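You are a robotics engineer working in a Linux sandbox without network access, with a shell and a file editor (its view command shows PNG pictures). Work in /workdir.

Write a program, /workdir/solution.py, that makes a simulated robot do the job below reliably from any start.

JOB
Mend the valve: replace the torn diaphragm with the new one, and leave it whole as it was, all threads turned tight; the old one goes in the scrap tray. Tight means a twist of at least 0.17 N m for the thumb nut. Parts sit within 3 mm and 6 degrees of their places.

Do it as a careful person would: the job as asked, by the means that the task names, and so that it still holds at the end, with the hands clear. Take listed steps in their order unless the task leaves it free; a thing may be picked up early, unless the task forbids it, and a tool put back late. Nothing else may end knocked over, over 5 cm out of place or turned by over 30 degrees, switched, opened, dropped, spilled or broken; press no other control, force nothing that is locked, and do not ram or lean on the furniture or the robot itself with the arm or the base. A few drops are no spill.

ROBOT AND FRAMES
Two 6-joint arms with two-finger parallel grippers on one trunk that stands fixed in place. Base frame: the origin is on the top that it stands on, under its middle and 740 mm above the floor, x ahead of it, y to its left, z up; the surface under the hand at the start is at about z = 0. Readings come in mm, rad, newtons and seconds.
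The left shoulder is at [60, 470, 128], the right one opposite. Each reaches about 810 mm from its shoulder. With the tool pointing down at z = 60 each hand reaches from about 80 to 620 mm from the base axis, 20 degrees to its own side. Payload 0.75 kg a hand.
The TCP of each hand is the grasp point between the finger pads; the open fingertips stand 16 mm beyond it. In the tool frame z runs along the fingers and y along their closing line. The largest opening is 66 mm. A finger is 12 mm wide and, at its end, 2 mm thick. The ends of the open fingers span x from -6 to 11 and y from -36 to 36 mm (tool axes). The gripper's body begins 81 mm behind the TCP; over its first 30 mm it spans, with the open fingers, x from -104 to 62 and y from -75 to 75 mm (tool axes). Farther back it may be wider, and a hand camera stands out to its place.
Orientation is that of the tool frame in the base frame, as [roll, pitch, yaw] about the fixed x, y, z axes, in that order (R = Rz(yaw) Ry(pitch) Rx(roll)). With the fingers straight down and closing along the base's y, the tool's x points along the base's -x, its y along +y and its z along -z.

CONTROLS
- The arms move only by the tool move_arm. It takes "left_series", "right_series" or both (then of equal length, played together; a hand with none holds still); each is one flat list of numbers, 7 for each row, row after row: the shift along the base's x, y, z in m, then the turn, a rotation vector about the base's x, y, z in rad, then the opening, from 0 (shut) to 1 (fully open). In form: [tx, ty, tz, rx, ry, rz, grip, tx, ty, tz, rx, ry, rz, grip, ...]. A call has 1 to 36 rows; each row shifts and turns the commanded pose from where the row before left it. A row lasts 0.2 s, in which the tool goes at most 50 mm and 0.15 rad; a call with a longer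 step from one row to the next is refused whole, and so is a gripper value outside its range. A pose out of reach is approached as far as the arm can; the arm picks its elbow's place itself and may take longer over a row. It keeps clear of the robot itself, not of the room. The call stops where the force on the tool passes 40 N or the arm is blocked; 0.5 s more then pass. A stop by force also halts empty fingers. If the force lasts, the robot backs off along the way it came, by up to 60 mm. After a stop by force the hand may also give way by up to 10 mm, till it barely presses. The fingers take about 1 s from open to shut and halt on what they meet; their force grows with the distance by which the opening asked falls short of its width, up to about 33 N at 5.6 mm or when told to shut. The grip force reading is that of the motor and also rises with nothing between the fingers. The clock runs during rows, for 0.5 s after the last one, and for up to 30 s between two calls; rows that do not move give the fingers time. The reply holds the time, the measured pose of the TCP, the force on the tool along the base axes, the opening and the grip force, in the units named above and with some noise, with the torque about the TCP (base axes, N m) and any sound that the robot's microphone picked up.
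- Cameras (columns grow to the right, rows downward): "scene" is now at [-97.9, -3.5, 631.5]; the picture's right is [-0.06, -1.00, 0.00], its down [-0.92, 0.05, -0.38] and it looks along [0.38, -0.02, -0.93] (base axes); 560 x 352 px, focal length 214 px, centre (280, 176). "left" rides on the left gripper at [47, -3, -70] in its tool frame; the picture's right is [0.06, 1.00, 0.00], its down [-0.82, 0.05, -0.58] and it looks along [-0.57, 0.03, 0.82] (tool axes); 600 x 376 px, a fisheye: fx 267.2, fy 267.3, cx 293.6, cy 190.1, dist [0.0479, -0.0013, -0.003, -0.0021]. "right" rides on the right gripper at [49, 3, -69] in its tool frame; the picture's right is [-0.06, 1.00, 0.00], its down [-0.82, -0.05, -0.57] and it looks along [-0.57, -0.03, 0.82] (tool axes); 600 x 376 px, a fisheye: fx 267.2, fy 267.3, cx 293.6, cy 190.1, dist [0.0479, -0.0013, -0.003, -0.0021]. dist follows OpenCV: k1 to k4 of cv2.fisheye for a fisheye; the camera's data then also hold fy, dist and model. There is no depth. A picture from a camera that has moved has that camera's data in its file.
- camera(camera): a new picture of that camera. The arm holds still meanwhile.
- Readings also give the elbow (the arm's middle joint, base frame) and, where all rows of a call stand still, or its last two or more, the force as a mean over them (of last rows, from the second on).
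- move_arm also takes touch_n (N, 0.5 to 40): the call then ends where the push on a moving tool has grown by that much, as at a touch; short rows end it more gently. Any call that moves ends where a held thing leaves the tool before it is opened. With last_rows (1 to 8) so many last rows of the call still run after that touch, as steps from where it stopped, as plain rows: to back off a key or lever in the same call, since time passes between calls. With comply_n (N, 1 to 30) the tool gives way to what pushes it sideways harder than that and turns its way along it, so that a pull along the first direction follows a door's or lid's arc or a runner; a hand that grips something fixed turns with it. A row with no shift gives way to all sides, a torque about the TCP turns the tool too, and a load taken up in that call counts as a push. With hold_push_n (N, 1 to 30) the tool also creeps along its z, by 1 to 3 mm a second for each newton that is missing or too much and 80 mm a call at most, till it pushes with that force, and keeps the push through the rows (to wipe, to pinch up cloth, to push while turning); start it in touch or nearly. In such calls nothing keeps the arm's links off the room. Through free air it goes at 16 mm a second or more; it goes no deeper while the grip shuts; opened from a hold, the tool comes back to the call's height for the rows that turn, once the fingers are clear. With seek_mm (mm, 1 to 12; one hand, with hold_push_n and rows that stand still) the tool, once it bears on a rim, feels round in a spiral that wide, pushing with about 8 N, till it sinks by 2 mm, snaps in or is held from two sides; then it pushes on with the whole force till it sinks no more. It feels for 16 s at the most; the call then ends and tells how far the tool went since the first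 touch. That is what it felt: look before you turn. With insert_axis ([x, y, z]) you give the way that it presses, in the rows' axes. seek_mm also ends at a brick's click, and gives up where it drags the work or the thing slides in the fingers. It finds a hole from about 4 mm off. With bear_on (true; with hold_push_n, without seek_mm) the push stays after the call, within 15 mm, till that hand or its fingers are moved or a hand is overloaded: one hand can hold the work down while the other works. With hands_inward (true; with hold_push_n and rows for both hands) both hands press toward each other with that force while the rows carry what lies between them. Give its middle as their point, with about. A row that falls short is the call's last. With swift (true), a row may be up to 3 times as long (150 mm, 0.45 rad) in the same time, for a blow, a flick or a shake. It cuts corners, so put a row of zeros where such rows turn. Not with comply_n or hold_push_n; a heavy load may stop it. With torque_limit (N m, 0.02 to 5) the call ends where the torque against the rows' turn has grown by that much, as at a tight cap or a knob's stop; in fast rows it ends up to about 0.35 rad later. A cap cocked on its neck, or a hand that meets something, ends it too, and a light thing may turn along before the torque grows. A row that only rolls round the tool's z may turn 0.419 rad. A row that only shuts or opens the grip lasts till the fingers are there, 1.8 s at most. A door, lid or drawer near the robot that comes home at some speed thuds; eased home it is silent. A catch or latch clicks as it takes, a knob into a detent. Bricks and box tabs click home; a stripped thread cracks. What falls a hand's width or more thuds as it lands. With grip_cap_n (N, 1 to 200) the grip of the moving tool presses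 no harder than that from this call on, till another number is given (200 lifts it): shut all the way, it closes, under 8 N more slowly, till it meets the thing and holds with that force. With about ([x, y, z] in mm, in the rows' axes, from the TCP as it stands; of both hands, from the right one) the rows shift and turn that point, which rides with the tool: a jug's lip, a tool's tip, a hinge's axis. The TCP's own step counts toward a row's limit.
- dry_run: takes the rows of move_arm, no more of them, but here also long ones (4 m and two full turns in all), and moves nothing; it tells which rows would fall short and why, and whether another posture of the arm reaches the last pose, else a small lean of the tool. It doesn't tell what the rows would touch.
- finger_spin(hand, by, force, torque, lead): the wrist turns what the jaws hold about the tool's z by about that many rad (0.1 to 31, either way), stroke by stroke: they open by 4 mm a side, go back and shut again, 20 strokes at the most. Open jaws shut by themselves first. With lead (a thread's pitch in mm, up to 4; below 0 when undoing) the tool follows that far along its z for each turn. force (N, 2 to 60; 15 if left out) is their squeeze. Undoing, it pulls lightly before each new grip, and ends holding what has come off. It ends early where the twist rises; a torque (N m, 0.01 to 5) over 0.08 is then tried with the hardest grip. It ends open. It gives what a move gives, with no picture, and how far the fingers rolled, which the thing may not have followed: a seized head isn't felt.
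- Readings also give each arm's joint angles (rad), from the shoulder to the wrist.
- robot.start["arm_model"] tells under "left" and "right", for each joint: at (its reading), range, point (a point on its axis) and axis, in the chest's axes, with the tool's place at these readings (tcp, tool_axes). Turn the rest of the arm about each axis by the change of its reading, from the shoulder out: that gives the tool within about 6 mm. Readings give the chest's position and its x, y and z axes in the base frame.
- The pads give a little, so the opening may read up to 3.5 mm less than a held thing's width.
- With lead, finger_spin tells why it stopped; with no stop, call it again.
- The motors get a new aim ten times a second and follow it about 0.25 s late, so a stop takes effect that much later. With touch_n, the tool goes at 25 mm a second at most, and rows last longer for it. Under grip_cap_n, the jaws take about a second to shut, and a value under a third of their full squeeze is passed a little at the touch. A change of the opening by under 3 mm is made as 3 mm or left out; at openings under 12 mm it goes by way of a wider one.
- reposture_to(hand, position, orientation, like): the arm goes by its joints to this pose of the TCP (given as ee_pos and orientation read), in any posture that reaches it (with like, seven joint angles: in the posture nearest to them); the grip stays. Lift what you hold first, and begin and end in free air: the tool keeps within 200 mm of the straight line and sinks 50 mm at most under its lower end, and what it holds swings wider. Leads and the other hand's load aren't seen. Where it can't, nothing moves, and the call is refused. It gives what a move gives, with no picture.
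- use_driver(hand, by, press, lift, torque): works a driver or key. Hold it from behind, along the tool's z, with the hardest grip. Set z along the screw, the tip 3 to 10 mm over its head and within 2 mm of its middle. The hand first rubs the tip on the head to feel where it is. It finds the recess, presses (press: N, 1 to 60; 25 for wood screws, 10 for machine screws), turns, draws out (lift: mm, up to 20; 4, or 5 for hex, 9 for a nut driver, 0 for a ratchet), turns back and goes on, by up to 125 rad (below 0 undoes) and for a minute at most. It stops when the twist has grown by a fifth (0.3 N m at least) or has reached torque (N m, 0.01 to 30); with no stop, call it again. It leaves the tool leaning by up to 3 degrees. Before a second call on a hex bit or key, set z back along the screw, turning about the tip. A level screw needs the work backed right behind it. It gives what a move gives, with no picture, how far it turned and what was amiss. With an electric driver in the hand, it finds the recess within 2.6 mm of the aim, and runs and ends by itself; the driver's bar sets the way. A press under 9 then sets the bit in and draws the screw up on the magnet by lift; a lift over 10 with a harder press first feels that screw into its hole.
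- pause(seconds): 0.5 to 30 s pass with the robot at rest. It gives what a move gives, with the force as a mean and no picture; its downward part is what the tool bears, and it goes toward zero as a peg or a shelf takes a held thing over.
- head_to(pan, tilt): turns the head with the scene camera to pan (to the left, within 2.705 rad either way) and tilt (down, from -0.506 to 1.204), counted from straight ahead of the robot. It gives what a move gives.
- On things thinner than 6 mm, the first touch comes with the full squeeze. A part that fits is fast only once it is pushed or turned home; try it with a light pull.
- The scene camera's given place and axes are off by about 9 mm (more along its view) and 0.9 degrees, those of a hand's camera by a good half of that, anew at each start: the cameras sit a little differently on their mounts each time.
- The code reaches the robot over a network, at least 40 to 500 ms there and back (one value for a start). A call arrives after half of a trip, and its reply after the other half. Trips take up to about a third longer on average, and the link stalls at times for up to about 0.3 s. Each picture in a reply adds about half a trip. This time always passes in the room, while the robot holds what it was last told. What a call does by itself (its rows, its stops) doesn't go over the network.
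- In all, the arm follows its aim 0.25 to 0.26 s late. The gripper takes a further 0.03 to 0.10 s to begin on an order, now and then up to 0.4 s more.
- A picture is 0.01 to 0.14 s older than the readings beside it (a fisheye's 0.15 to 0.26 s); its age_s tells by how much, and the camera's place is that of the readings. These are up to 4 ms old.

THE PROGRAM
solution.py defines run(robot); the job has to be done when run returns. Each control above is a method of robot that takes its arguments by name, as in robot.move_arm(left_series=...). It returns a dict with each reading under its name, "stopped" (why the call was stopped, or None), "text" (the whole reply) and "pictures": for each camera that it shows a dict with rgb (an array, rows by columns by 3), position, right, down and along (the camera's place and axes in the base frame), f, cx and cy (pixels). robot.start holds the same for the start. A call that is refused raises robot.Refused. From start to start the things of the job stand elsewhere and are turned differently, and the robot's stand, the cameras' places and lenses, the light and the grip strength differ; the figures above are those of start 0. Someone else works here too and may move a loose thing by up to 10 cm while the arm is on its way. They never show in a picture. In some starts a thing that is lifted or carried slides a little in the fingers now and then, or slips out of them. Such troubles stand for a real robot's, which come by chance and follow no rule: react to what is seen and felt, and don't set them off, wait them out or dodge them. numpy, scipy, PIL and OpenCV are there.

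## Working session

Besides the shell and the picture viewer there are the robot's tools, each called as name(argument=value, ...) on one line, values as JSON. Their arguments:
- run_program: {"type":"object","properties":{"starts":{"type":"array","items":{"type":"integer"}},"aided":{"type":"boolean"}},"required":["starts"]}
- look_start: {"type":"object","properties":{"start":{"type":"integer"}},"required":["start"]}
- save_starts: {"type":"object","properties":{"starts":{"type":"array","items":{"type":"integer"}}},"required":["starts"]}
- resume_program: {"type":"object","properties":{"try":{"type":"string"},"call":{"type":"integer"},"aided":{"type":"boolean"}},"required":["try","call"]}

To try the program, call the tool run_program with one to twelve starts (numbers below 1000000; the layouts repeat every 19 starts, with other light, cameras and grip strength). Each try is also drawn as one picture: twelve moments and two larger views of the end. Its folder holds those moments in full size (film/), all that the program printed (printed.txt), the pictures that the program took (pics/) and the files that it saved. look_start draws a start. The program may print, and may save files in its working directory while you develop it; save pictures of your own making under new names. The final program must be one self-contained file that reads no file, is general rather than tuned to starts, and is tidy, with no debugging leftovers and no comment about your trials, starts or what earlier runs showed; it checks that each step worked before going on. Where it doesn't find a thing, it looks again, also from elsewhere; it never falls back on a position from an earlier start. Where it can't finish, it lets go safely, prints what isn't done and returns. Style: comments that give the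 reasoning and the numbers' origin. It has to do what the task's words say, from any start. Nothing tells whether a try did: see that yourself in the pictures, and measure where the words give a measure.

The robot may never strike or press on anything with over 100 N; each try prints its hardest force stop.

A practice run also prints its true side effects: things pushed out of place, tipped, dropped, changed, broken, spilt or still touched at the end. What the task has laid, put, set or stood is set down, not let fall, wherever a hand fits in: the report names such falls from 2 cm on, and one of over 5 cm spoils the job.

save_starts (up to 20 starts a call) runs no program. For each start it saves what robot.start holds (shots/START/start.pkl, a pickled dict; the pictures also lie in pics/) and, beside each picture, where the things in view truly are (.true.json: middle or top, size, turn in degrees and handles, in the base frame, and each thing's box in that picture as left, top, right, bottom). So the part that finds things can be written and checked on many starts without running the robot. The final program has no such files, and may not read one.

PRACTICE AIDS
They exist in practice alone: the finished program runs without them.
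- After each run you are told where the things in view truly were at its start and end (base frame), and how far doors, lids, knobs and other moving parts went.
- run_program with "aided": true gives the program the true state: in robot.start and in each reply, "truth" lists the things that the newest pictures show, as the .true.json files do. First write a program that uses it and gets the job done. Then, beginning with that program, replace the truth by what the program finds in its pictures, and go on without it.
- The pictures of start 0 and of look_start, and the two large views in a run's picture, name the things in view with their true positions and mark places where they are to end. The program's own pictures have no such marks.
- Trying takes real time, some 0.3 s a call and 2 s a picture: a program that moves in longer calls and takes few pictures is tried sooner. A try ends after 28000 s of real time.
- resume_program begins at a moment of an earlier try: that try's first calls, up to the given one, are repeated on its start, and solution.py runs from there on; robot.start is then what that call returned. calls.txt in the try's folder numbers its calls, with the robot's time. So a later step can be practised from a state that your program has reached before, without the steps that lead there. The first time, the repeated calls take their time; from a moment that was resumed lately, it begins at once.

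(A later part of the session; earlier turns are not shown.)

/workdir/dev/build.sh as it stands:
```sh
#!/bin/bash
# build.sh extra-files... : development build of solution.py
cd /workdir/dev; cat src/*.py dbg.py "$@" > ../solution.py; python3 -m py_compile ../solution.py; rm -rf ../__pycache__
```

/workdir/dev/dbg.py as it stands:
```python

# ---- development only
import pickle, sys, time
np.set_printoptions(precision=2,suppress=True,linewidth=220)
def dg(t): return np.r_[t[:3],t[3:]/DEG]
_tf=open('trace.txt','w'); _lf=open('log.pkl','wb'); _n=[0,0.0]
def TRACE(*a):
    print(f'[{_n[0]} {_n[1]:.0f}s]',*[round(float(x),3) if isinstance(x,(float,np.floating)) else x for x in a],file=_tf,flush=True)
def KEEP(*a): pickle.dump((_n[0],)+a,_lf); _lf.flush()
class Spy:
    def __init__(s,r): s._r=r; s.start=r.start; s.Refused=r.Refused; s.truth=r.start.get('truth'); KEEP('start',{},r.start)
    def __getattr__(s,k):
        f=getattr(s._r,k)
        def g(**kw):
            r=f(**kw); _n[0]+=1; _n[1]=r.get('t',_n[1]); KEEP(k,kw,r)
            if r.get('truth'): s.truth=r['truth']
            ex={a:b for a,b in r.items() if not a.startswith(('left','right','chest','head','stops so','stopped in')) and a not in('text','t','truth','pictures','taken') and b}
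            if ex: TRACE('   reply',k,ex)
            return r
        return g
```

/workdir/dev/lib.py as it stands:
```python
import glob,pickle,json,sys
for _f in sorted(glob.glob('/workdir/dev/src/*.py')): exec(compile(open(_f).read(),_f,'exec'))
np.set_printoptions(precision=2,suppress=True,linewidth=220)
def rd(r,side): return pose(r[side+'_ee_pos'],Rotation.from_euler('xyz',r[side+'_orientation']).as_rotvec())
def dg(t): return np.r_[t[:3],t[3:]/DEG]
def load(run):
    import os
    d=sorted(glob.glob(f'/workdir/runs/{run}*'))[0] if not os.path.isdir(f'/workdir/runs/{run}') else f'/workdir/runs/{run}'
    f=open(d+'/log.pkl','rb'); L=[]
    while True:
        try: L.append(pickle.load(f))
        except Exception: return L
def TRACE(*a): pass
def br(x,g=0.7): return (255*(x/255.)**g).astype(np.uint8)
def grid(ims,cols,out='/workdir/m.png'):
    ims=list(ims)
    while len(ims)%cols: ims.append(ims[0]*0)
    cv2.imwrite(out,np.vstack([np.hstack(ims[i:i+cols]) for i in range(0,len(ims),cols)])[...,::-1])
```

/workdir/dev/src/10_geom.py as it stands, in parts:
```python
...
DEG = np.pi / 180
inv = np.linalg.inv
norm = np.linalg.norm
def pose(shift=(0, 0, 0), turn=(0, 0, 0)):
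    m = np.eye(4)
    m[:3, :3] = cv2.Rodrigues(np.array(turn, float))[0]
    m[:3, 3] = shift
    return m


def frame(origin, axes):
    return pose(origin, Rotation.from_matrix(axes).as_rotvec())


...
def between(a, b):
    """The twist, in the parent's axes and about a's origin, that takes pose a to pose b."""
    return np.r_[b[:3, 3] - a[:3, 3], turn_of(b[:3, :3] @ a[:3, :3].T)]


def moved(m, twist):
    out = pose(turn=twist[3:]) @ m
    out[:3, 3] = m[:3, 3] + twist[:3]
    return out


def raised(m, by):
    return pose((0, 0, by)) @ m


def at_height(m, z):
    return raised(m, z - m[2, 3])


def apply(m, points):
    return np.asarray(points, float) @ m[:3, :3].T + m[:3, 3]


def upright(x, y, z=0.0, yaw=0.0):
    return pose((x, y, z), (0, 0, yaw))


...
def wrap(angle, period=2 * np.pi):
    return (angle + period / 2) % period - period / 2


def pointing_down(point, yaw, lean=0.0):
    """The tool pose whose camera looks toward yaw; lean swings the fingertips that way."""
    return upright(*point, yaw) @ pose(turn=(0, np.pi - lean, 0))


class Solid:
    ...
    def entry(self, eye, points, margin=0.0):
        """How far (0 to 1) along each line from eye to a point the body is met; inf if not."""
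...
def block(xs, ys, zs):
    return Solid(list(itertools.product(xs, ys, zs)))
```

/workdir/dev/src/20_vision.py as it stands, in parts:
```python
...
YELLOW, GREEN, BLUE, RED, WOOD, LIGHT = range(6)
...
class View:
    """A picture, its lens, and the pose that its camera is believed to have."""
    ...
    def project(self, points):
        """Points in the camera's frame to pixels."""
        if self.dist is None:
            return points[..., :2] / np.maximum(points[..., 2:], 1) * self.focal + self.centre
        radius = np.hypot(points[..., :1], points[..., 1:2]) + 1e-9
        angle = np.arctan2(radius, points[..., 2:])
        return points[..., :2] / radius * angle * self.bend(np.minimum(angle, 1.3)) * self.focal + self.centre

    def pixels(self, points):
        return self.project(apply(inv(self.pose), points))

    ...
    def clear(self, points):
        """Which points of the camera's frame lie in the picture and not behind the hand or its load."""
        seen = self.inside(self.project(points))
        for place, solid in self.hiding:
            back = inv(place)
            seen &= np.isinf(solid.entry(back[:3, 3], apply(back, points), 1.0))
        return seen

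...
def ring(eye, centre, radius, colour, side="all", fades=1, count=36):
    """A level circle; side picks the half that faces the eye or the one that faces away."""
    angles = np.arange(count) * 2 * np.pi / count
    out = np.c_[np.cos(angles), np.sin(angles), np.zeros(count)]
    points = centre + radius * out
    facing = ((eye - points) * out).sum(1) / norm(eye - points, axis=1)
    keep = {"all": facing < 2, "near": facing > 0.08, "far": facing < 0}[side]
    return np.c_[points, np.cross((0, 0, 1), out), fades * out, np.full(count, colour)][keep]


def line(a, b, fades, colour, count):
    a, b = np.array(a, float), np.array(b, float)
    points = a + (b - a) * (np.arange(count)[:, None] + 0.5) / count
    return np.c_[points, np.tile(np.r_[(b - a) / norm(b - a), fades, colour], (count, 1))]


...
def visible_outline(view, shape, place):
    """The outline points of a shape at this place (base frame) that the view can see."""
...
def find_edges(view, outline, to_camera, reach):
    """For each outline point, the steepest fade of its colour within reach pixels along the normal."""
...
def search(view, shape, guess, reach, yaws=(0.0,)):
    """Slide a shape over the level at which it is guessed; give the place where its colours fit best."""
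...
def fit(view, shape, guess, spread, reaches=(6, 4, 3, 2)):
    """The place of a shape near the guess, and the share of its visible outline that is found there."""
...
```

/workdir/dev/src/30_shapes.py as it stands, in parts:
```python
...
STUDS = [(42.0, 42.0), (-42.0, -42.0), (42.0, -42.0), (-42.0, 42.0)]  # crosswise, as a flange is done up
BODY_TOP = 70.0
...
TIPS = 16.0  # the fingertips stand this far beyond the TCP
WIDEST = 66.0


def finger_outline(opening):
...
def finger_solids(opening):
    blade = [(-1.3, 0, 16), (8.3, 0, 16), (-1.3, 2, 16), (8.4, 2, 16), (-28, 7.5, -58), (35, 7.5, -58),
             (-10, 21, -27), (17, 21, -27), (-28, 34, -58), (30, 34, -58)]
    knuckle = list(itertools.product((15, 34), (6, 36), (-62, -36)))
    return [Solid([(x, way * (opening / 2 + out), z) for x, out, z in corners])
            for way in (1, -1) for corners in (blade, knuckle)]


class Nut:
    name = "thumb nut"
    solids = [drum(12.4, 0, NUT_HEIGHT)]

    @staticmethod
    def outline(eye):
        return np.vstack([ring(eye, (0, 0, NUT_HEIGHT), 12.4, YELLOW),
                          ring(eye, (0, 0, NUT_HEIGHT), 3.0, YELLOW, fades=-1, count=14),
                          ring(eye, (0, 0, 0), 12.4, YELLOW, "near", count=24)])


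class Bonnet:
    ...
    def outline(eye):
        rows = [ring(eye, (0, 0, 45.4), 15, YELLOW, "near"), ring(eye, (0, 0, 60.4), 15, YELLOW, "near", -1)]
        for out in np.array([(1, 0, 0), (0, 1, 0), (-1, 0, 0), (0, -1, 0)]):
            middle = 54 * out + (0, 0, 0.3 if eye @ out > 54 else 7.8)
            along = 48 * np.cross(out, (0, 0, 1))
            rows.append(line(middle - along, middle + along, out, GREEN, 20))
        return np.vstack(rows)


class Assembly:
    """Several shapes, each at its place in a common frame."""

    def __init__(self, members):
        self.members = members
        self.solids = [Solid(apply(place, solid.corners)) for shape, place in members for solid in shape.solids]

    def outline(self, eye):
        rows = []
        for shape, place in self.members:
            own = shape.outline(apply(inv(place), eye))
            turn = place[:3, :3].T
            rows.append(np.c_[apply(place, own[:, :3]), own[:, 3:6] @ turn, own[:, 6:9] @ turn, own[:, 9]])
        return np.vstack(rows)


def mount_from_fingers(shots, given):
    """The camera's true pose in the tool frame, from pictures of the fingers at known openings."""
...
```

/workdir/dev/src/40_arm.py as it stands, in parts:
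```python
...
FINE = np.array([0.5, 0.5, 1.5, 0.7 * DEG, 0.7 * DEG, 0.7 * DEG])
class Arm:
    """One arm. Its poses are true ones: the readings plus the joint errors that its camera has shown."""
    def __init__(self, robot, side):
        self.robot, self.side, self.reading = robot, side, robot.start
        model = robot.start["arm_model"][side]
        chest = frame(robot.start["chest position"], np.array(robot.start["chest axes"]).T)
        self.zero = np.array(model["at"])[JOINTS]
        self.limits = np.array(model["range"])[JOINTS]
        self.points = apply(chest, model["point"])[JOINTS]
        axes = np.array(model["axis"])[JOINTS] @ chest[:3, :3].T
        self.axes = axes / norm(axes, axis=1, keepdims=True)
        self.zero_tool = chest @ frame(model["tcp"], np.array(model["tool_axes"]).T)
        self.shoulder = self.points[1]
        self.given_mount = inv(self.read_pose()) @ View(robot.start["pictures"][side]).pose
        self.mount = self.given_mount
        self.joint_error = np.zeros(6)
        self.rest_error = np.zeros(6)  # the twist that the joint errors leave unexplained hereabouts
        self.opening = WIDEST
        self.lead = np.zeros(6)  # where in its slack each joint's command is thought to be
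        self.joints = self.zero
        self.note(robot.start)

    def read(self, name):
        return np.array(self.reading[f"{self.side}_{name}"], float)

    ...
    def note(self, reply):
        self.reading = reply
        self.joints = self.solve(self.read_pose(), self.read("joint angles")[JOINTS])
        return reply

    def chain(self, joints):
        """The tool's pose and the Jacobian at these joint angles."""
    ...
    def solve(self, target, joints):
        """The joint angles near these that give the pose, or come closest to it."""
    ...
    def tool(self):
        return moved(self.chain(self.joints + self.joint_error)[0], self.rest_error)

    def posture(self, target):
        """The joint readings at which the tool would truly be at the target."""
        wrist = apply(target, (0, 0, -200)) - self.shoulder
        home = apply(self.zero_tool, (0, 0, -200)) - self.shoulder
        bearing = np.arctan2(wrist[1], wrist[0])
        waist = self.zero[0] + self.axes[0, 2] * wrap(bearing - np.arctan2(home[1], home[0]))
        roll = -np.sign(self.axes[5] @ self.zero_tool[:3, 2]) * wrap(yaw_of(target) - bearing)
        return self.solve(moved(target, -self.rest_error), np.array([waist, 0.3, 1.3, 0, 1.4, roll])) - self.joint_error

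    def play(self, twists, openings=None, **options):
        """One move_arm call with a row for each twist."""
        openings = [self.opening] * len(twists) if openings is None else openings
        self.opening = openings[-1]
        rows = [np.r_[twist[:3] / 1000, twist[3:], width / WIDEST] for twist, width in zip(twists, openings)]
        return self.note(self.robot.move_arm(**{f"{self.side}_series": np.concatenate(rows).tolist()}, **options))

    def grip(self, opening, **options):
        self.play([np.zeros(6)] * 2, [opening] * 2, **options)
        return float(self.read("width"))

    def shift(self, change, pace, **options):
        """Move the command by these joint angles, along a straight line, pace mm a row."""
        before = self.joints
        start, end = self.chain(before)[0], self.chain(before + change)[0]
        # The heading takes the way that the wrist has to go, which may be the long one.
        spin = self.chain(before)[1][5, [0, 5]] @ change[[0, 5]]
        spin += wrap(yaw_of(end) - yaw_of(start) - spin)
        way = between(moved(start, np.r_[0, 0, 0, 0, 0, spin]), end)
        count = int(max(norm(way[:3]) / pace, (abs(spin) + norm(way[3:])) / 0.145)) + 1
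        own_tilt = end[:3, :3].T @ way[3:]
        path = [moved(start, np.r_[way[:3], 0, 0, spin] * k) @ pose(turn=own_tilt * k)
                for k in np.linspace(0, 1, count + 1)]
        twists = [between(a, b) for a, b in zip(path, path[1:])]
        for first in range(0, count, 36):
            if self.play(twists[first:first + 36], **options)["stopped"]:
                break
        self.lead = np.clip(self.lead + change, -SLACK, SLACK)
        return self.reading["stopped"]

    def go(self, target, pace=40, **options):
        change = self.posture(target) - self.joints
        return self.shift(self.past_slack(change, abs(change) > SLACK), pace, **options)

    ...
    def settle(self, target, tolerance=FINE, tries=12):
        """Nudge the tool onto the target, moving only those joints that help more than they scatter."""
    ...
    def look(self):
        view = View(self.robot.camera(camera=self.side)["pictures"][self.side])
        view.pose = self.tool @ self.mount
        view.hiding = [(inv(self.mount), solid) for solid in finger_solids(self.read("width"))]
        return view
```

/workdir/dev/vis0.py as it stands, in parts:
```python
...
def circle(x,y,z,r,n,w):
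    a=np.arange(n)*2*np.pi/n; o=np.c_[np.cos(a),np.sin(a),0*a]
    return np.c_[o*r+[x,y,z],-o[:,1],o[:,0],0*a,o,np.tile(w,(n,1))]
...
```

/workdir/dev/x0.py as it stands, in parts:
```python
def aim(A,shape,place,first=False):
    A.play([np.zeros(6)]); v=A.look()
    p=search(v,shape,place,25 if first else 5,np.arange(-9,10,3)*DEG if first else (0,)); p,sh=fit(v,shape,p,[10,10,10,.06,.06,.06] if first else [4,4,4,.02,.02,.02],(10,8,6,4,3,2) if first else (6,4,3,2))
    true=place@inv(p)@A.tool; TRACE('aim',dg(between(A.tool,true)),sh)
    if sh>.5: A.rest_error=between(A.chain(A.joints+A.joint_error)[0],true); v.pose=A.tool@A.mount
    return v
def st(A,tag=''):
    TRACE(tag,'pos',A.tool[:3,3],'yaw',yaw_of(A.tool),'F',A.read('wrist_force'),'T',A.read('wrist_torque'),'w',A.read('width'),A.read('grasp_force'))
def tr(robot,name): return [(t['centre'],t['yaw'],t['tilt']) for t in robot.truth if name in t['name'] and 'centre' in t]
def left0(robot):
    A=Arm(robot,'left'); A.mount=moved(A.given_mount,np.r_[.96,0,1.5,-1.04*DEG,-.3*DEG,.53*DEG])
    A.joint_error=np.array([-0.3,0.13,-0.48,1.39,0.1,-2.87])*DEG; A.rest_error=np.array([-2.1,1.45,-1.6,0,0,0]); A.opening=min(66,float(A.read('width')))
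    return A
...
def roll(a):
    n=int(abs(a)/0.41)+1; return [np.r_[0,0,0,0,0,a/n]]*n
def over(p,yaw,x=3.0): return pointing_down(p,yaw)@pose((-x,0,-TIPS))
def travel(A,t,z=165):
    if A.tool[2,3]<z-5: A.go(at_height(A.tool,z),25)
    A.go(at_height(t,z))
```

View /workdir/m.png

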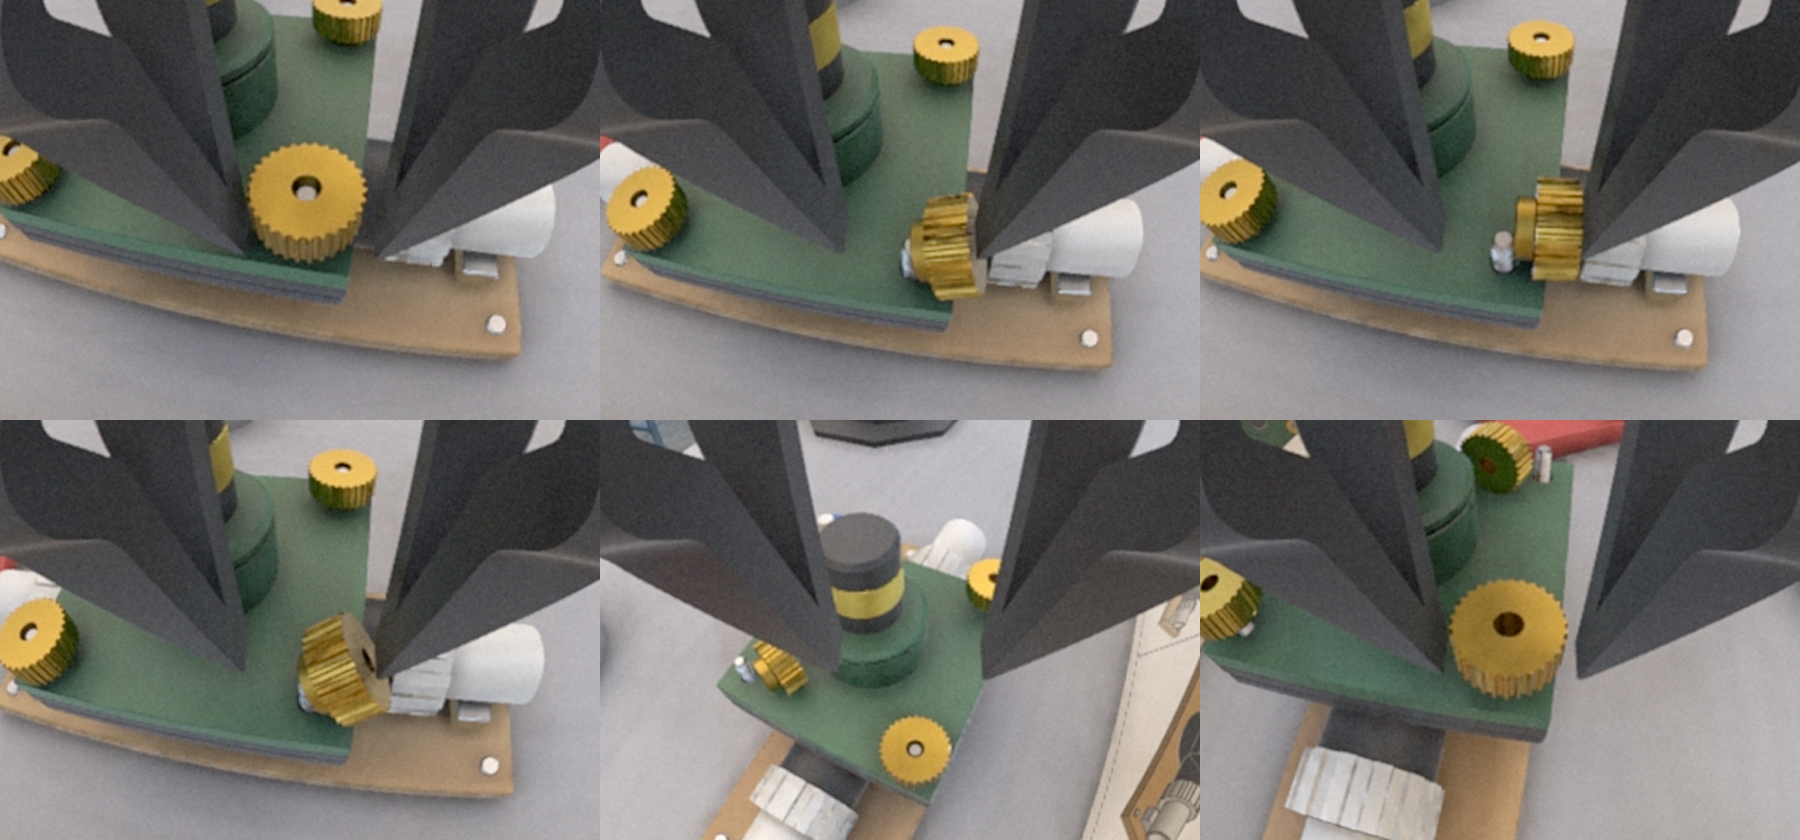

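```bash
cd /workdir/dev
cat > t2.py <<'EOF'
from lib import *
V=Assembly([(Bonnet,upright(0,0,70))]+[(Nut,upright(x,y,78)) for x,y in STUDS])
VS=[]
for run,s,cal,use in (('003_start0',0,[0,1,3],range(8,23)),('004_start7',7,[9,10,11],range(3,12)),('004_start11',11,[9,10,11],range(3,12))):
    L=pickle.load(open(f'/workdir/runs/{run}/log.pkl','rb'))
    P=[(View(e[5]['pictures'][e[1]]),L[i-1][5][e[1]+'_width'],rd(L[i-1][5],e[1]),e[5]['pictures'][e[1]]['rgb']) for i,e in enumerate(L[:60]) if e[0]=='pic']
    given=inv(P[cal[0]][2])@P[cal[0]][0].pose
    m,sh=mount_from_fingers([P[i][:2] for i in cal],given); g=upright(160 if s==7 else 260,100)
    for k in use:
        v,w,tool,rgb=P[k]; v.rgb=rgb
        v.pose=tool@m; v.hiding=[(inv(m),x) for x in finger_solids(w)]
        p=search(v,V,g,25,np.arange(-9,10,3)*DEG); p,sh=fit(v,V,p,[10,10,10,.06,.06,.06],(10,8,6,4,3,2)); v.pose=inv(p)@v.pose; VS.append(v)
def ortho(v,z,k=3,X=80,Y=150):
    xs,ys=np.meshgrid(np.arange(X,-X,-1/k),np.arange(Y,-Y,-1/k),indexing='ij')
    im=br(cv2.remap(v.rgb,v.pixels(np.dstack([xs,ys,xs*0+z])).astype(np.float32),None,cv2.INTER_CUBIC))
    for x in range(-X,X,20): cv2.line(im,(0,(X-x)*k),(2*Y*k,(X-x)*k),(0,255,255) if x==0 else (255,255,255),1)
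    for y in range(-140,Y,20): cv2.line(im,((Y-y)*k,0),((Y-y)*k,2*X*k),(0,255,255) if y==0 else (255,255,255),1)
    return im
if __name__=='__main__': grid([ortho(VS[i],12) for i in (0,2,5,21)],2)
EOF
sed -i 's/ring(eye, (0, 0, 0), 12.4, YELLOW, "near"/ring(eye, (0, 0, 5), 12.4, YELLOW, "near"/; s/solids = \[drum(12.4, 0, NUT_HEIGHT)\]/solids = [drum(12.4, 5, NUT_HEIGHT), drum(7, 0, 5)]/' src/30_shapes.py; python3 t2.py
```

```text
(no output)
```

View /workdir/m.png

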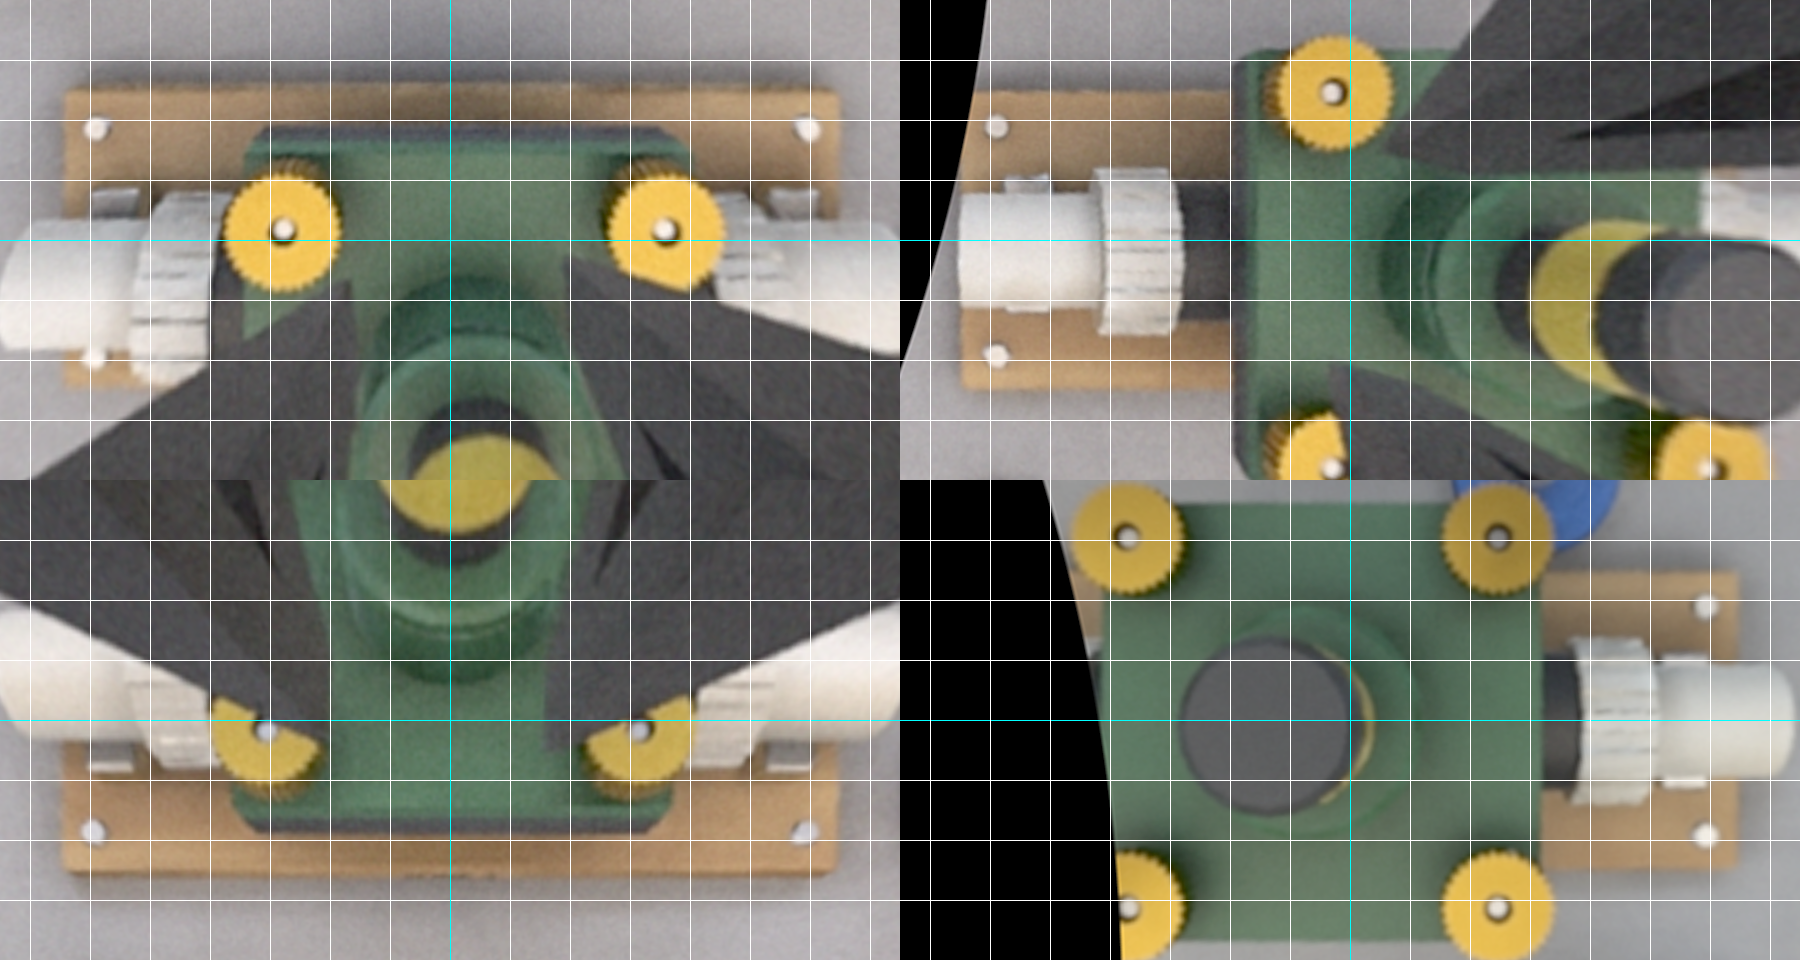

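```bash
cd /workdir/dev; cat >> lib.py <<'EOF'
def dimfit(VS,make,g0,free=True,reaches=(4,3,2)):
    """make(g)->shape in world frame. linearised fit of dimensions and view poses"""
    names=list(g0); g=np.array([g0[n] for n in names],float); N=len(VS); K=len(g)
    for reach in reaches:
        sh=make(dict(zip(names,g))); alts=[make(dict(zip(names,g+1e-3*e))) for e in np.eye(K)]; Js=[];Es=[]
        for k,v in enumerate(VS):
            M=inv(v.pose); eye=v.pose[:3,3]; o=sh.outline(eye); seen=v.clear(apply(M,o[:,:3]))
            for s in sh.solids: seen&=np.isinf(s.entry(eye,o[:,:3],-.4))
            f,px,n=find_edges(v,o[seen],M,reach); idx=np.flatnonzero(seen)[f]
            r=lambda MM,oo:((v.project(apply(MM,oo[idx,:3]))-px)*n).sum(1)
            e=r(M,o); J=np.zeros((len(e),K+6*N))
            for j,a in enumerate(alts):
                oo=a.outline(eye)
                if len(oo)==len(o): J[:,j]=(r(M,oo)-e)*1e3
            if free:
                for j in range(6): J[:,K+6*k+j]=(r(M@moved(np.eye(4),np.eye(6)[j]*1e-5),o)-e)*1e5
            Js.append(J);Es.append(e)
        J=np.vstack(Js);e=np.concatenate(Es);x=np.zeros(J.shape[1])
        for sc in (2,1,.5,.35,.35,.35):
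            W=J.T/(1+((e+J@x)/sc)**2); x=-np.linalg.solve(W@J+1e-2*np.eye(len(x)),W@e)
        g+=x[:K]
        for k,v in enumerate(VS): v.pose=inv(inv(v.pose)@moved(np.eye(4),x[K+6*k:K+6*k+6]))
    print(dict(zip(names,g.round(2).tolist())),np.median(abs(e+J@x))); return dict(zip(names,g))
def draw(v,rgb,items,k=2,crop=None,rot=True):
    im=cv2.resize(br(rgb),None,fx=k,fy=k,interpolation=cv2.INTER_CUBIC)
    for shape,place in items:
        o=visible_outline(v,shape,place)
        if not len(o): continue
        M=inv(v.pose)@place; f,px,n=find_edges(v,o,M,2); p=v.project(apply(M,o[:,:3])); good=np.zeros(len(o),bool); good[f]=abs(((p[f]-px)*n).sum(1))<.9
        for a,b in zip(p,good): cv2.circle(im,tuple(int(x) for x in np.round((a+.5)*k-.5)),1,(0,255,255) if b else (255,0,255),-1)
    if rot: im=im[::-1,::-1]
    if crop: im=im[int(crop[1]*k):int(crop[3]*k),int(crop[0]*k):int(crop[2]*k)]
    return np.ascontiguousarray(im)
EOF
cat > t3.py <<'EOF'
from t2 import *
class S: pass
def make(g):
    s=S(); s.solids=V.solids+[block((-55,55),(-55,55),(58,70)),block((-24,24),(-134,134),(10,60))]
    def outline(eye):
        rows=[ring(eye,(0,0,g['b0']),g['rs'],YELLOW,'near'),ring(eye,(0,0,g['b1']),g['rs'],YELLOW,'near',-1)]
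        for x,y in STUDS: rows+=[ring(eye,(x,y,93),g['rn'],YELLOW),ring(eye,(x,y,g['zh']),g['rh'],YELLOW,fades=-1,count=14),ring(eye,(x,y,g['zn']),g['rn'],YELLOW,'near')]
        for out in np.array([(1,0,0),(0,1,0),(-1,0,0),(0,-1,0)]):
            m=g['h']*out+(0,0,g['p0'] if eye@out>54 else g['p1']); al=np.cross(out,(0,0,1)); rows.append(line(m-48*al,m+48*al,out,GREEN,20))
            H=np.array([g['hx'],g['hy'],0]); m=H*out+(0,0,g['w0'] if eye@out>abs(H@out) else g['w1']); rows.append(line(m-.9*H*al,m+.9*H*al,out,WOOD,20))
        return np.vstack(rows)
    s.outline=outline; return s
for sel in (VS,VS[:15],VS[15:24],VS[24:]):
    g=dimfit(sel,make,dict(b0=115.4,b1=130.4,rs=15,rn=12.4,zh=93,rh=3,zn=83,h=54,p0=70.3,p1=77.8,hx=50,hy=130,w0=0,w1=10))
EOF
python3 t3.py
```

```text
{'b0': 115.39, 'b1': 130.73, 'rs': 14.95, 'rn': 12.46, 'zh': 92.79, 'rh': 2.86, 'zn': 84.03, 'h': 54.01, 'p0': 70.74, 'p1': 77.74, 'hx': 49.92, 'hy': 129.87, 'w0': 5.12, 'w1': 11.17} 0.1716457524958828
{'b0': 115.35, 'b1': 130.36, 'rs': 14.91, 'rn': 12.43, 'zh': 92.79, 'rh': 2.98, 'zn': 83.56, 'h': 53.93, 'p0': 70.45, 'p1': 77.66, 'hx': 49.84, 'hy': 129.67, 'w0': 4.82, 'w1': 11.19} 0.16435321682983578
{'b0': 115.17, 'b1': 130.79, 'rs': 14.87, 'rn': 12.49, 'zh': 92.9, 'rh': 2.86, 'zn': 93.01, 'h': 54.03, 'p0': 70.69, 'p1': 77.77, 'hx': 50.01, 'hy': 130.04, 'w0': 6.49, 'w1': 10.81} 0.11964123875199896
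{'b0': 115.72, 'b1': 131.46, 'rs': 15.16, 'rn': 12.45, 'zh': 92.71, 'rh': 2.73, 'zn': 84.61, 'h': 54.0, 'p0': 70.75, 'p1': 77.88, 'hx': 49.85, 'hy': 129.77, 'w0': 5.1, 'w1': 11.62} 0.183556571960373
```

```bash
cd /workdir/dev; python3 - <<'EOF'
s=open('src/20_vision.py').read()
s=s.replace('"near": facing > 0.08','"near": facing > 0.25')
open('src/20_vision.py','w').write(s)
s=open('src/30_shapes.py').read()
s=s.replace('''class Assembly:''','''class Body:
    """The valve's body, its pipes (along y) and the board that they are screwed to."""

    solids = [block((-54, 54), (-54, 54), (58, BODY_TOP)), block((-24, 24), (-134, 134), (11, 60))]

    @staticmethod
    def outline(eye):
        rows = []
        for out in SIDES:
            middle, along = (50, 130, 0) * out, (45, 120, 0) * np.cross(out, (0, 0, 1))
            # Where the board's side shows, its upper and lower edge can't be told apart.
            if (eye - middle) @ out < 8:
                rows.append(line(middle - along + (0, 0, 11), middle + along + (0, 0, 11), out, WOOD, 24))
        return np.vstack(rows)


class Assembly:''')
s=s.replace("for out in np.array([(1, 0, 0), (0, 1, 0), (-1, 0, 0), (0, -1, 0)]):","for out in SIDES:")
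s=s.replace("WIDEST = 66.0\n","WIDEST = 66.0\nSIDES = np.array([(1, 0, 0), (0, 1, 0), (-1, 0, 0), (0, -1, 0)])\n")
open('src/30_shapes.py','w').write(s)
EOF
cat > t4.py <<'EOF'
from lib import *
V=Assembly([(Body,np.eye(4)),(Bonnet,upright(0,0,70))]+[(Nut,upright(x,y,78)) for x,y in STUDS])
class R: pass
for run,s,cal,use in (('003_start0',0,[0,1,3],range(8,23)),('004_start7',7,[9,10,11],range(3,13)),('004_start11',11,[9,10,11],range(3,13))):
    L=pickle.load(open(f'/workdir/runs/{run}/log.pkl','rb')); r=R(); r.start=pickle.load(open(f'/workdir/shots/{s}/start.pkl','rb')); A=Arm(r,'left')
    P=[(View(e[5]['pictures'][e[1]]),L[i-1][5][e[1]+'_width'],rd(L[i-1][5],e[1]),L[i-1][5]) for i,e in enumerate(L[:60]) if e[0]=='pic']
    given=inv(P[cal[0]][2])@P[cal[0]][0].pose
    m,sh=mount_from_fingers([P[i][:2] for i in cal],given); g=upright(160 if s==7 else 260,100); S=[]
    for k in use:
        v,w,tool,rep=P[k]; A.note(rep)
        v.pose=tool@m; v.hiding=[(inv(m),x) for x in finger_solids(w)]
        p=search(v,V,g,25,np.arange(-9,10,3)*DEG); p,sh=fit(v,V,p,[10,10,10,.06,.06,.06],(10,8,6,4,3,2)); S.append((A.joints,g@inv(p)@tool))
    for off in (0.01,4):
        def res(x): return np.r_[np.concatenate([between(pose(x[6:9])@A.chain(q+x[:6])[0],t)/[.4,.4,.4,.003,.003,.003] for q,t in S]),x/np.r_[[.04]*6,[off]*3]]
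        o=least_squares(res,np.zeros(9),x_scale='jac'); print(s,o.x[:6]/DEG,o.x[6:],np.sqrt((o.fun[:-9].reshape(-1,6)**2).mean(0)))
EOF
python3 t4.py
```

```text
0 [-0.08 -0.22  0.22  1.35 -0.23 -2.44] [-0.  0. -0.] [0.6  0.95 0.77 0.85 0.48 0.44]
0 [-0.17  0.14 -0.49  1.35  0.09 -2.51] [-1.56  1.77 -1.2 ] [0.43 0.47 0.52 0.84 0.47 0.44]
7 [-1.6  -0.5   0.09  2.78  1.43  2.53] [0. 0. 0.] [1.79 0.97 0.58 0.83 0.88 0.27]
7 [-0.8  -0.39  0.32  2.93  1.04  3.3 ] [5.41 1.94 1.97] [0.48 0.4  0.33 0.79 0.37 0.36]
11 [ 1.83 -0.48  0.66 -0.05 -3.4   4.55] [-0.  0.  0.] [2.69 2.71 3.09 1.3  2.04 0.57]
11 [ 0.07  0.48 -0.04 -0.25 -3.8   2.82] [-14.57  -1.46   3.47] [0.49 0.51 0.8  1.32 0.51 0.38]
```

```bash
cd /workdir/dev; python3 - <<'EOF'
s=open('src/40_arm.py').read()
s=s.replace('''        self.rest_error = np.zeros(6)  # the twist that the joint errors leave unexplained hereabouts
''','''        self.stand_error = np.zeros(6)
        self.local_error = np.zeros(6)  # what the last picture showed beyond these two
''')
s=s.replace("self.rest_error)\n\n    def posture","self.stand_error + self.local_error)\n\n    def posture")
s=s.replace('''        return self.solve(moved(target, -self.rest_error), np.array([waist, 0.3, 1.3, 0, 1.4, roll])) - self.joint_error''',
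'''        target = moved(target, -self.stand_error - self.local_error)
        return self.solve(target, np.array([waist, 0.3, 1.3, 0, 1.4, roll])) - self.joint_error''')
s=s.replace('''        twists = [between(a, b) for a, b in zip(path, path[1:])]
        for first in range(0, count, 36):''','''        twists = [between(a, b) for a, b in zip(path, path[1:])] + [STILL]  # pictures are 0.26 s old
        for first in range(0, len(twists), 36):''')
s=s.replace("FINE = ","STILL = np.zeros(6)\nFINE = ")
s=s.replace("[np.zeros(6)] * 2","[STILL] * 2")
open('src/40_arm.py','w').write(s)
s=open('x0.py').read()
s=s.replace("A.play([np.zeros(6)]); v=A.look()","v=A.look()").replace("A.rest_error=between(A.chain(A.joints+A.joint_error)[0],true)","A.local_error=A.local_error+between(A.tool,true)").replace("A.rest_error=np.array([-2.1,1.45,-1.6,0,0,0])","A.stand_error=np.array([-1.56,1.77,-1.2,0,0,0])").replace("[-0.3,0.13,-0.48,1.39,0.1,-2.87]","[-0.17,0.14,-0.49,1.35,0.09,-2.51]")
s=s.replace("V=Assembly([(Bonnet,upright(0,0,70))]","V=Assembly([(Assembly([(Body,np.eye(4)),(Bonnet,upright(0,0,70))]),np.eye(4))]")
open('x0.py','w').write(s)
EOF
cat > x1.py <<'EOF'
def run(robot):
    robot=Spy(robot); A=left0(robot)
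    A.go(pointing_down((218,142,200),-45*DEG)); aim(A,V,G,True)
    spots=[(40,300),(40,230),(110,290),(30,160)]
    for i,(x,y) in enumerate(STUDS):
        b=np.arctan2(y+100-470,x+200); mid=wrap(np.arctan2(-y,-x)-b); lo=max(mid-39*DEG,-169*DEG); hi=min(mid+39*DEG,167*DEG); yaw=lo+b; S=hi-lo
        x+=260;y+=100; A.opening=33
        Vk=Assembly([V.members[0]]+V.members[i+1:]); V3=Assembly([V.members[0]]+V.members[i+2:])
        travel(A,over((x,y,0),yaw),185); A.go(over((x,y,106),yaw,2.5),20); aim(A,Vk,G); A.settle(over((x,y,103),yaw,2.5),FINE*2)
        A.go(over((x,y,87.5),yaw,2.5),8); st(A); z=78
        for k in range(70):
            t=over((x,y,z+9.5),yaw,2.5); e=between(A.tool,t)
            if abs(e/FINE).max()>3.5 or abs(e[2])>2.5: A.settle(t,FINE*[2,2,1,2,2,2]); e=between(A.tool,t)
            pull=[np.r_[0,0,4.5,0,0,0]]*2 if z>82.8 else []; z0=A.tool[2,3]
            tw=[Z]+roll(S)+pull; A.play(tw,[0]*len(tw)); e2=between(A.tool,over((x,y,z+9.5),yaw+S,2.5)); w=A.read('width'); F=A.read('wrist_force')
            z=min(84,z+S/2/np.pi)
            TRACE('STROKE',i,k,z,e[:3],e2[:3],w,F)
            if A.reading['stopped'] or w<20: return
            if pull and A.tool[2,3]-z0>2.5:
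                A.go(raised(A.tool,8),4); TRACE('rise',A.tool[2,3]-z0,A.read('wrist_force'))
                if A.tool[2,3]-z0>8: break
                A.go(at_height(A.tool,z0),5); pull=[]
            tw=[-p for p in pull]+[Z]+roll(-S)+[e*0.5]; A.play(tw,[0]*len(pull)+[32]*(len(tw)-len(pull)))
            if k%6==5:
                A.play([Z]); v=aim(A,V3,G); p,sh=fit(v,Nut,upright(x,y,z),[.2,.2,2,.003,.003,.003]); TRACE('NUT',k,z,p[:3,3],sh,[t for t in tr(robot,'nut') if norm(np.array(t[0][:2])-(x,y))<9]); 
        else: return
        A.go(raised(A.tool,10),5); st(A,'lift'); v=aim(A,V3,G)
        p,sh=fit(v,Nut,A.tool@pose((3,0,25.5),(0,np.pi,0)),[2,2,3,.05,.05,.005]); h=inv(A.tool)@p; TRACE('HELD',h[:3,3],h[:3,2],sh,p[:3,3],tr(robot,'nut'))
        t=over((*spots[i],h[2,3]-TIPS),-90*DEG); travel(A,t,185); A.local_error*=0; A.go(raised(t,20)); A.settle(raised(t,15),FINE*2); A.go(raised(t,-1),5); st(A,'down'); A.grip(34); A.go(raised(A.tool,40),15); v=A.look()
        p,sh=fit(v,Nut,upright(*spots[i]),[2,2,3,.05,.05,.005]); TRACE('PUT',p[:3,3],p[:3,2],sh,tr(robot,'nut'))
    A.opening=45; t=over((260,100,118),-90*DEG); travel(A,t,185); aim(A,Assembly(V.members[:1]),G); TRACE(tr(robot,'bonnet')); A.settle(raised(t,35),FINE*2); A.go(t,10); A.settle(t); A.grip(0); st(A,'shut'); A.look()
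    for k in range(3):
        if A.go(raised(t,20*k+20),5): return
        st(A); A.look(); TRACE(tr(robot,'bonnet'))
    t=over((115,115,48),-90*DEG); travel(A,t,200); A.go(raised(t,20)); A.settle(raised(t,15),FINE*2); A.go(raised(t,-1),5); st(A,'down'); A.grip(45); A.go(raised(A.tool,60),15); A.look(); TRACE(tr(robot,'bonnet'))
    A.opening=66; A.go(at_height(A.tool,170))
    for yaw,d,z in ((-90,50,170),(-130,20,140),(-45,20,140),(0,50,130),(30,20,170),(-90,0,130)):
        yaw*=DEG; A.go(pointing_down((260-d*np.cos(yaw),100-d*np.sin(yaw),z),yaw)); v=A.look(); KEEP('pose',v.pose,A.mount)
    TRACE([t for t in robot.truth if 'spring' in t['name'] or 'torn' in t['name']])
EOF
./build.sh x0.py x1.py
```

```text
(no output)
```

run_program(starts=[0], aided=true)

```text
start 0: the program ran to its end; ended at 582 s after 388 calls; force stops 1, the hardest at 42 N; side effects: valve bonnet is still touched; picture: runs/009_start0/film.png
truly, at the start (base frame, mm): new diaphragm middle [143.0, 216.0, 12.0], turned 10.0 degrees; valve bonnet middle [260.0, 100.0, 106.0], turned -90.0 degrees; thumb nut middle [218.0, 142.0, 85.0], turned -90.0 degrees; thumb nut middle [302.0, 142.0, 85.0], turned -90.0 degrees; thumb nut middle [218.0, 58.0, 85.0], turned -90.0 degrees; thumb nut middle [302.0, 58.0, 85.0], turned -90.0 degrees; scrap tray top [227.0, -143.0, 4.0], turned -54.0 degrees; leaflet middle [495.0, 97.0, 133.0], turned -92.0 degrees
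truly, at the end (base frame, mm): new diaphragm middle [143.0, 216.0, 12.0], turned 10.0 degrees; valve bonnet middle [260.0, 101.0, 111.0], turned -90.0 degrees; thumb nut middle [218.0, 142.0, 91.0], turned 106.0 degrees; thumb nut middle [302.0, 142.0, 91.0], turned 62.0 degrees; thumb nut middle [218.0, 58.0, 90.0], turned -98.0 degrees; thumb nut middle [302.0, 58.0, 91.0], turned -30.0 degrees; scrap tray top [227.0, -143.0, 4.0], turned -54.0 degrees; leaflet middle [495.0, 97.0, 133.0], turned -92.0 degrees; scrap tray middle [227.0, -143.0, 11.0], turned -54.0 degrees
```

```bash
cd /workdir; f=$(ls -d runs/* | tail -1)/trace.txt; grep -E 'STROKE 0 ' $f | cut -d' ' -f5- | awk 'NR<7||NR>21'; grep -E 'reply|HELD|shut|rise|PUT' $f | cut -c1-150; tail -2 $f
```

```text
0 78.217 [0.62 0.47 0.26] [ 0.43 -1.05  0.46] 22.3 [ 2.8 -3.   1. ]
1 78.433 [-0.47 -0.44 -1.4 ] [ 0.13 -1.57 -1.74] 23.2 [0.8 1.  0.3]
2 78.65 [-0.4  -0.04 -0.41] [ 0.08 -1.57  0.35] 23.8 [ 1.7 -1.4  0.2]
3 78.867 [ 0.44  0.75 -0.58] [ 0.19 -1.76 -0.64] 22.1 [ 3.4 -0.2  0.4]
4 79.083 [-0.08 -0.25  0.75] [ 0.15 -2.81 -0.23] 22.2 [ 5.1 -3.8 -5.9]
5 79.3 [1.13 1.74 0.76] [ 0.25 -1.61  0.09] 23.4 [ 4.1 -1.3 -2.5]
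21 82.767 [ 0.28 -0.5   0.09] [ 0.39 -0.98 -0.1 ] 22.2 [ 6.2 -7.2 -7.3]
22 82.983 [-0.31 -0.02  0.33] [ 0.1  -2.77  0.03] 22.3 [ 2.7 -4.7 -6.1]
23 83.2 [ 0.3  -0.13  0.35] [-0.15 -3.77 -3.02] 22.2 [  5.9  -6.  -20.1]
[71 121s]    reply move_arm {'stopped': 'stopped in row 4 (left hand): the held thing left the tool; the commanded pose is now the measured one'}
[71 121s] rise 14.693 [ 0.2 -0.1 -1.1]
[73 122s] HELD [ 3.3   2.8  26.99] [ 0.07  0.02 -1.  ] 0.588 [301.16 147.11 101.21] [([218.0, 142.0, 86.0], -90.0, 0), ([302.0, 142.0, 91.0], 62.0, 0)
[81 133s] PUT [ 40. 300.   0.] [0. 0. 1.] 0.0 [([218.0, 142.0, 86.0], -90.0, 0), ([302.0, 142.0, 91.0], 62.0, 0), ([218.0, 58.0, 85.0], -90.0, 0), ([3
[166 259s]    reply move_arm {'stopped': 'stopped in row 4 (left hand): the held thing left the tool; the commanded pose is now the measured one'}
[166 259s] rise 12.453 [-0.1 -0.7 -1.9]
[168 260s] HELD [ 5.48 -0.26 27.22] [ 0.01  0.   -1.  ] 0.118 [220.63  58.33  98.82] [([218.0, 142.0, 86.0], -90.0, 0), ([302.0, 142.0, 91.0], 62.0, 0
[177 275s] PUT [ 40. 230.   0.] [0. 0. 1.] 0.0 [([218.0, 142.0, 86.0], -90.0, 0), ([302.0, 142.0, 91.0], 62.0, 0), ([218.0, 58.0, 90.0], -98.0, 0), ([
[288 425s]    reply move_arm {'stopped': 'stopped in row 3 (left hand): the held thing left the tool; the commanded pose is now the measured one'}
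[288 425s] rise 13.54 [ 0.1 -0.3 -2. ]
[290 426s] HELD [ 4.17 -0.65 26.76] [ 0.03 -0.02 -1.  ] 0.133 [302.03  60.75 103.53] [([218.0, 142.0, 85.0], -90.0, 0), ([302.0, 142.0, 91.0], 62.0, 0
[298 438s] PUT [110. 290.   0.] [0. 0. 1.] 0.0 [([218.0, 142.0, 85.0], -90.0, 0), ([302.0, 142.0, 91.0], 62.0, 0), ([218.0, 58.0, 90.0], -98.0, 0), ([
[366 556s]    reply move_arm {'stopped': 'stopped in row 4 (left hand): the held thing left the tool; the commanded pose is now the measured one'}
[366 556s] rise 14.492 [ 1.2 -0.2 -1.7]
[368 557s] HELD [ 3.96  0.2  27.63] [ 0.06  0.01 -1.  ] 0.643 [213.04 141.14  99.88] [([218.0, 142.0, 91.0], 106.0, 0), ([302.0, 142.0, 91.0], 62.0, 0
[376 569s] PUT [ 30. 160.   0.] [0. 0. 1.] 0.0 [([218.0, 142.0, 91.0], 106.0, 0), ([302.0, 142.0, 91.0], 62.0, 0), ([218.0, 58.0, 90.0], -98.0, 0), ([
[384 579s] shut pos [259.35  96.67 132.66] yaw -1.569 F [0.3 0.5 5.4] T [-0.03  0.28  0.  ] w 29.2 32.8
[388 582s]    reply move_arm {'stopped': 'stopped in row 3 (left hand): the force on the tool passed its limit at 42 N (the readings are from after th
[387 581s] [([260.0, 101.0, 111.0], -90.0, 0)]
[388 582s]    reply move_arm {'stopped': 'stopped in row 3 (left hand): the force on the tool passed its limit at 42 N (the readings are from after the stop); the commanded pose is now the measured one'}
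```

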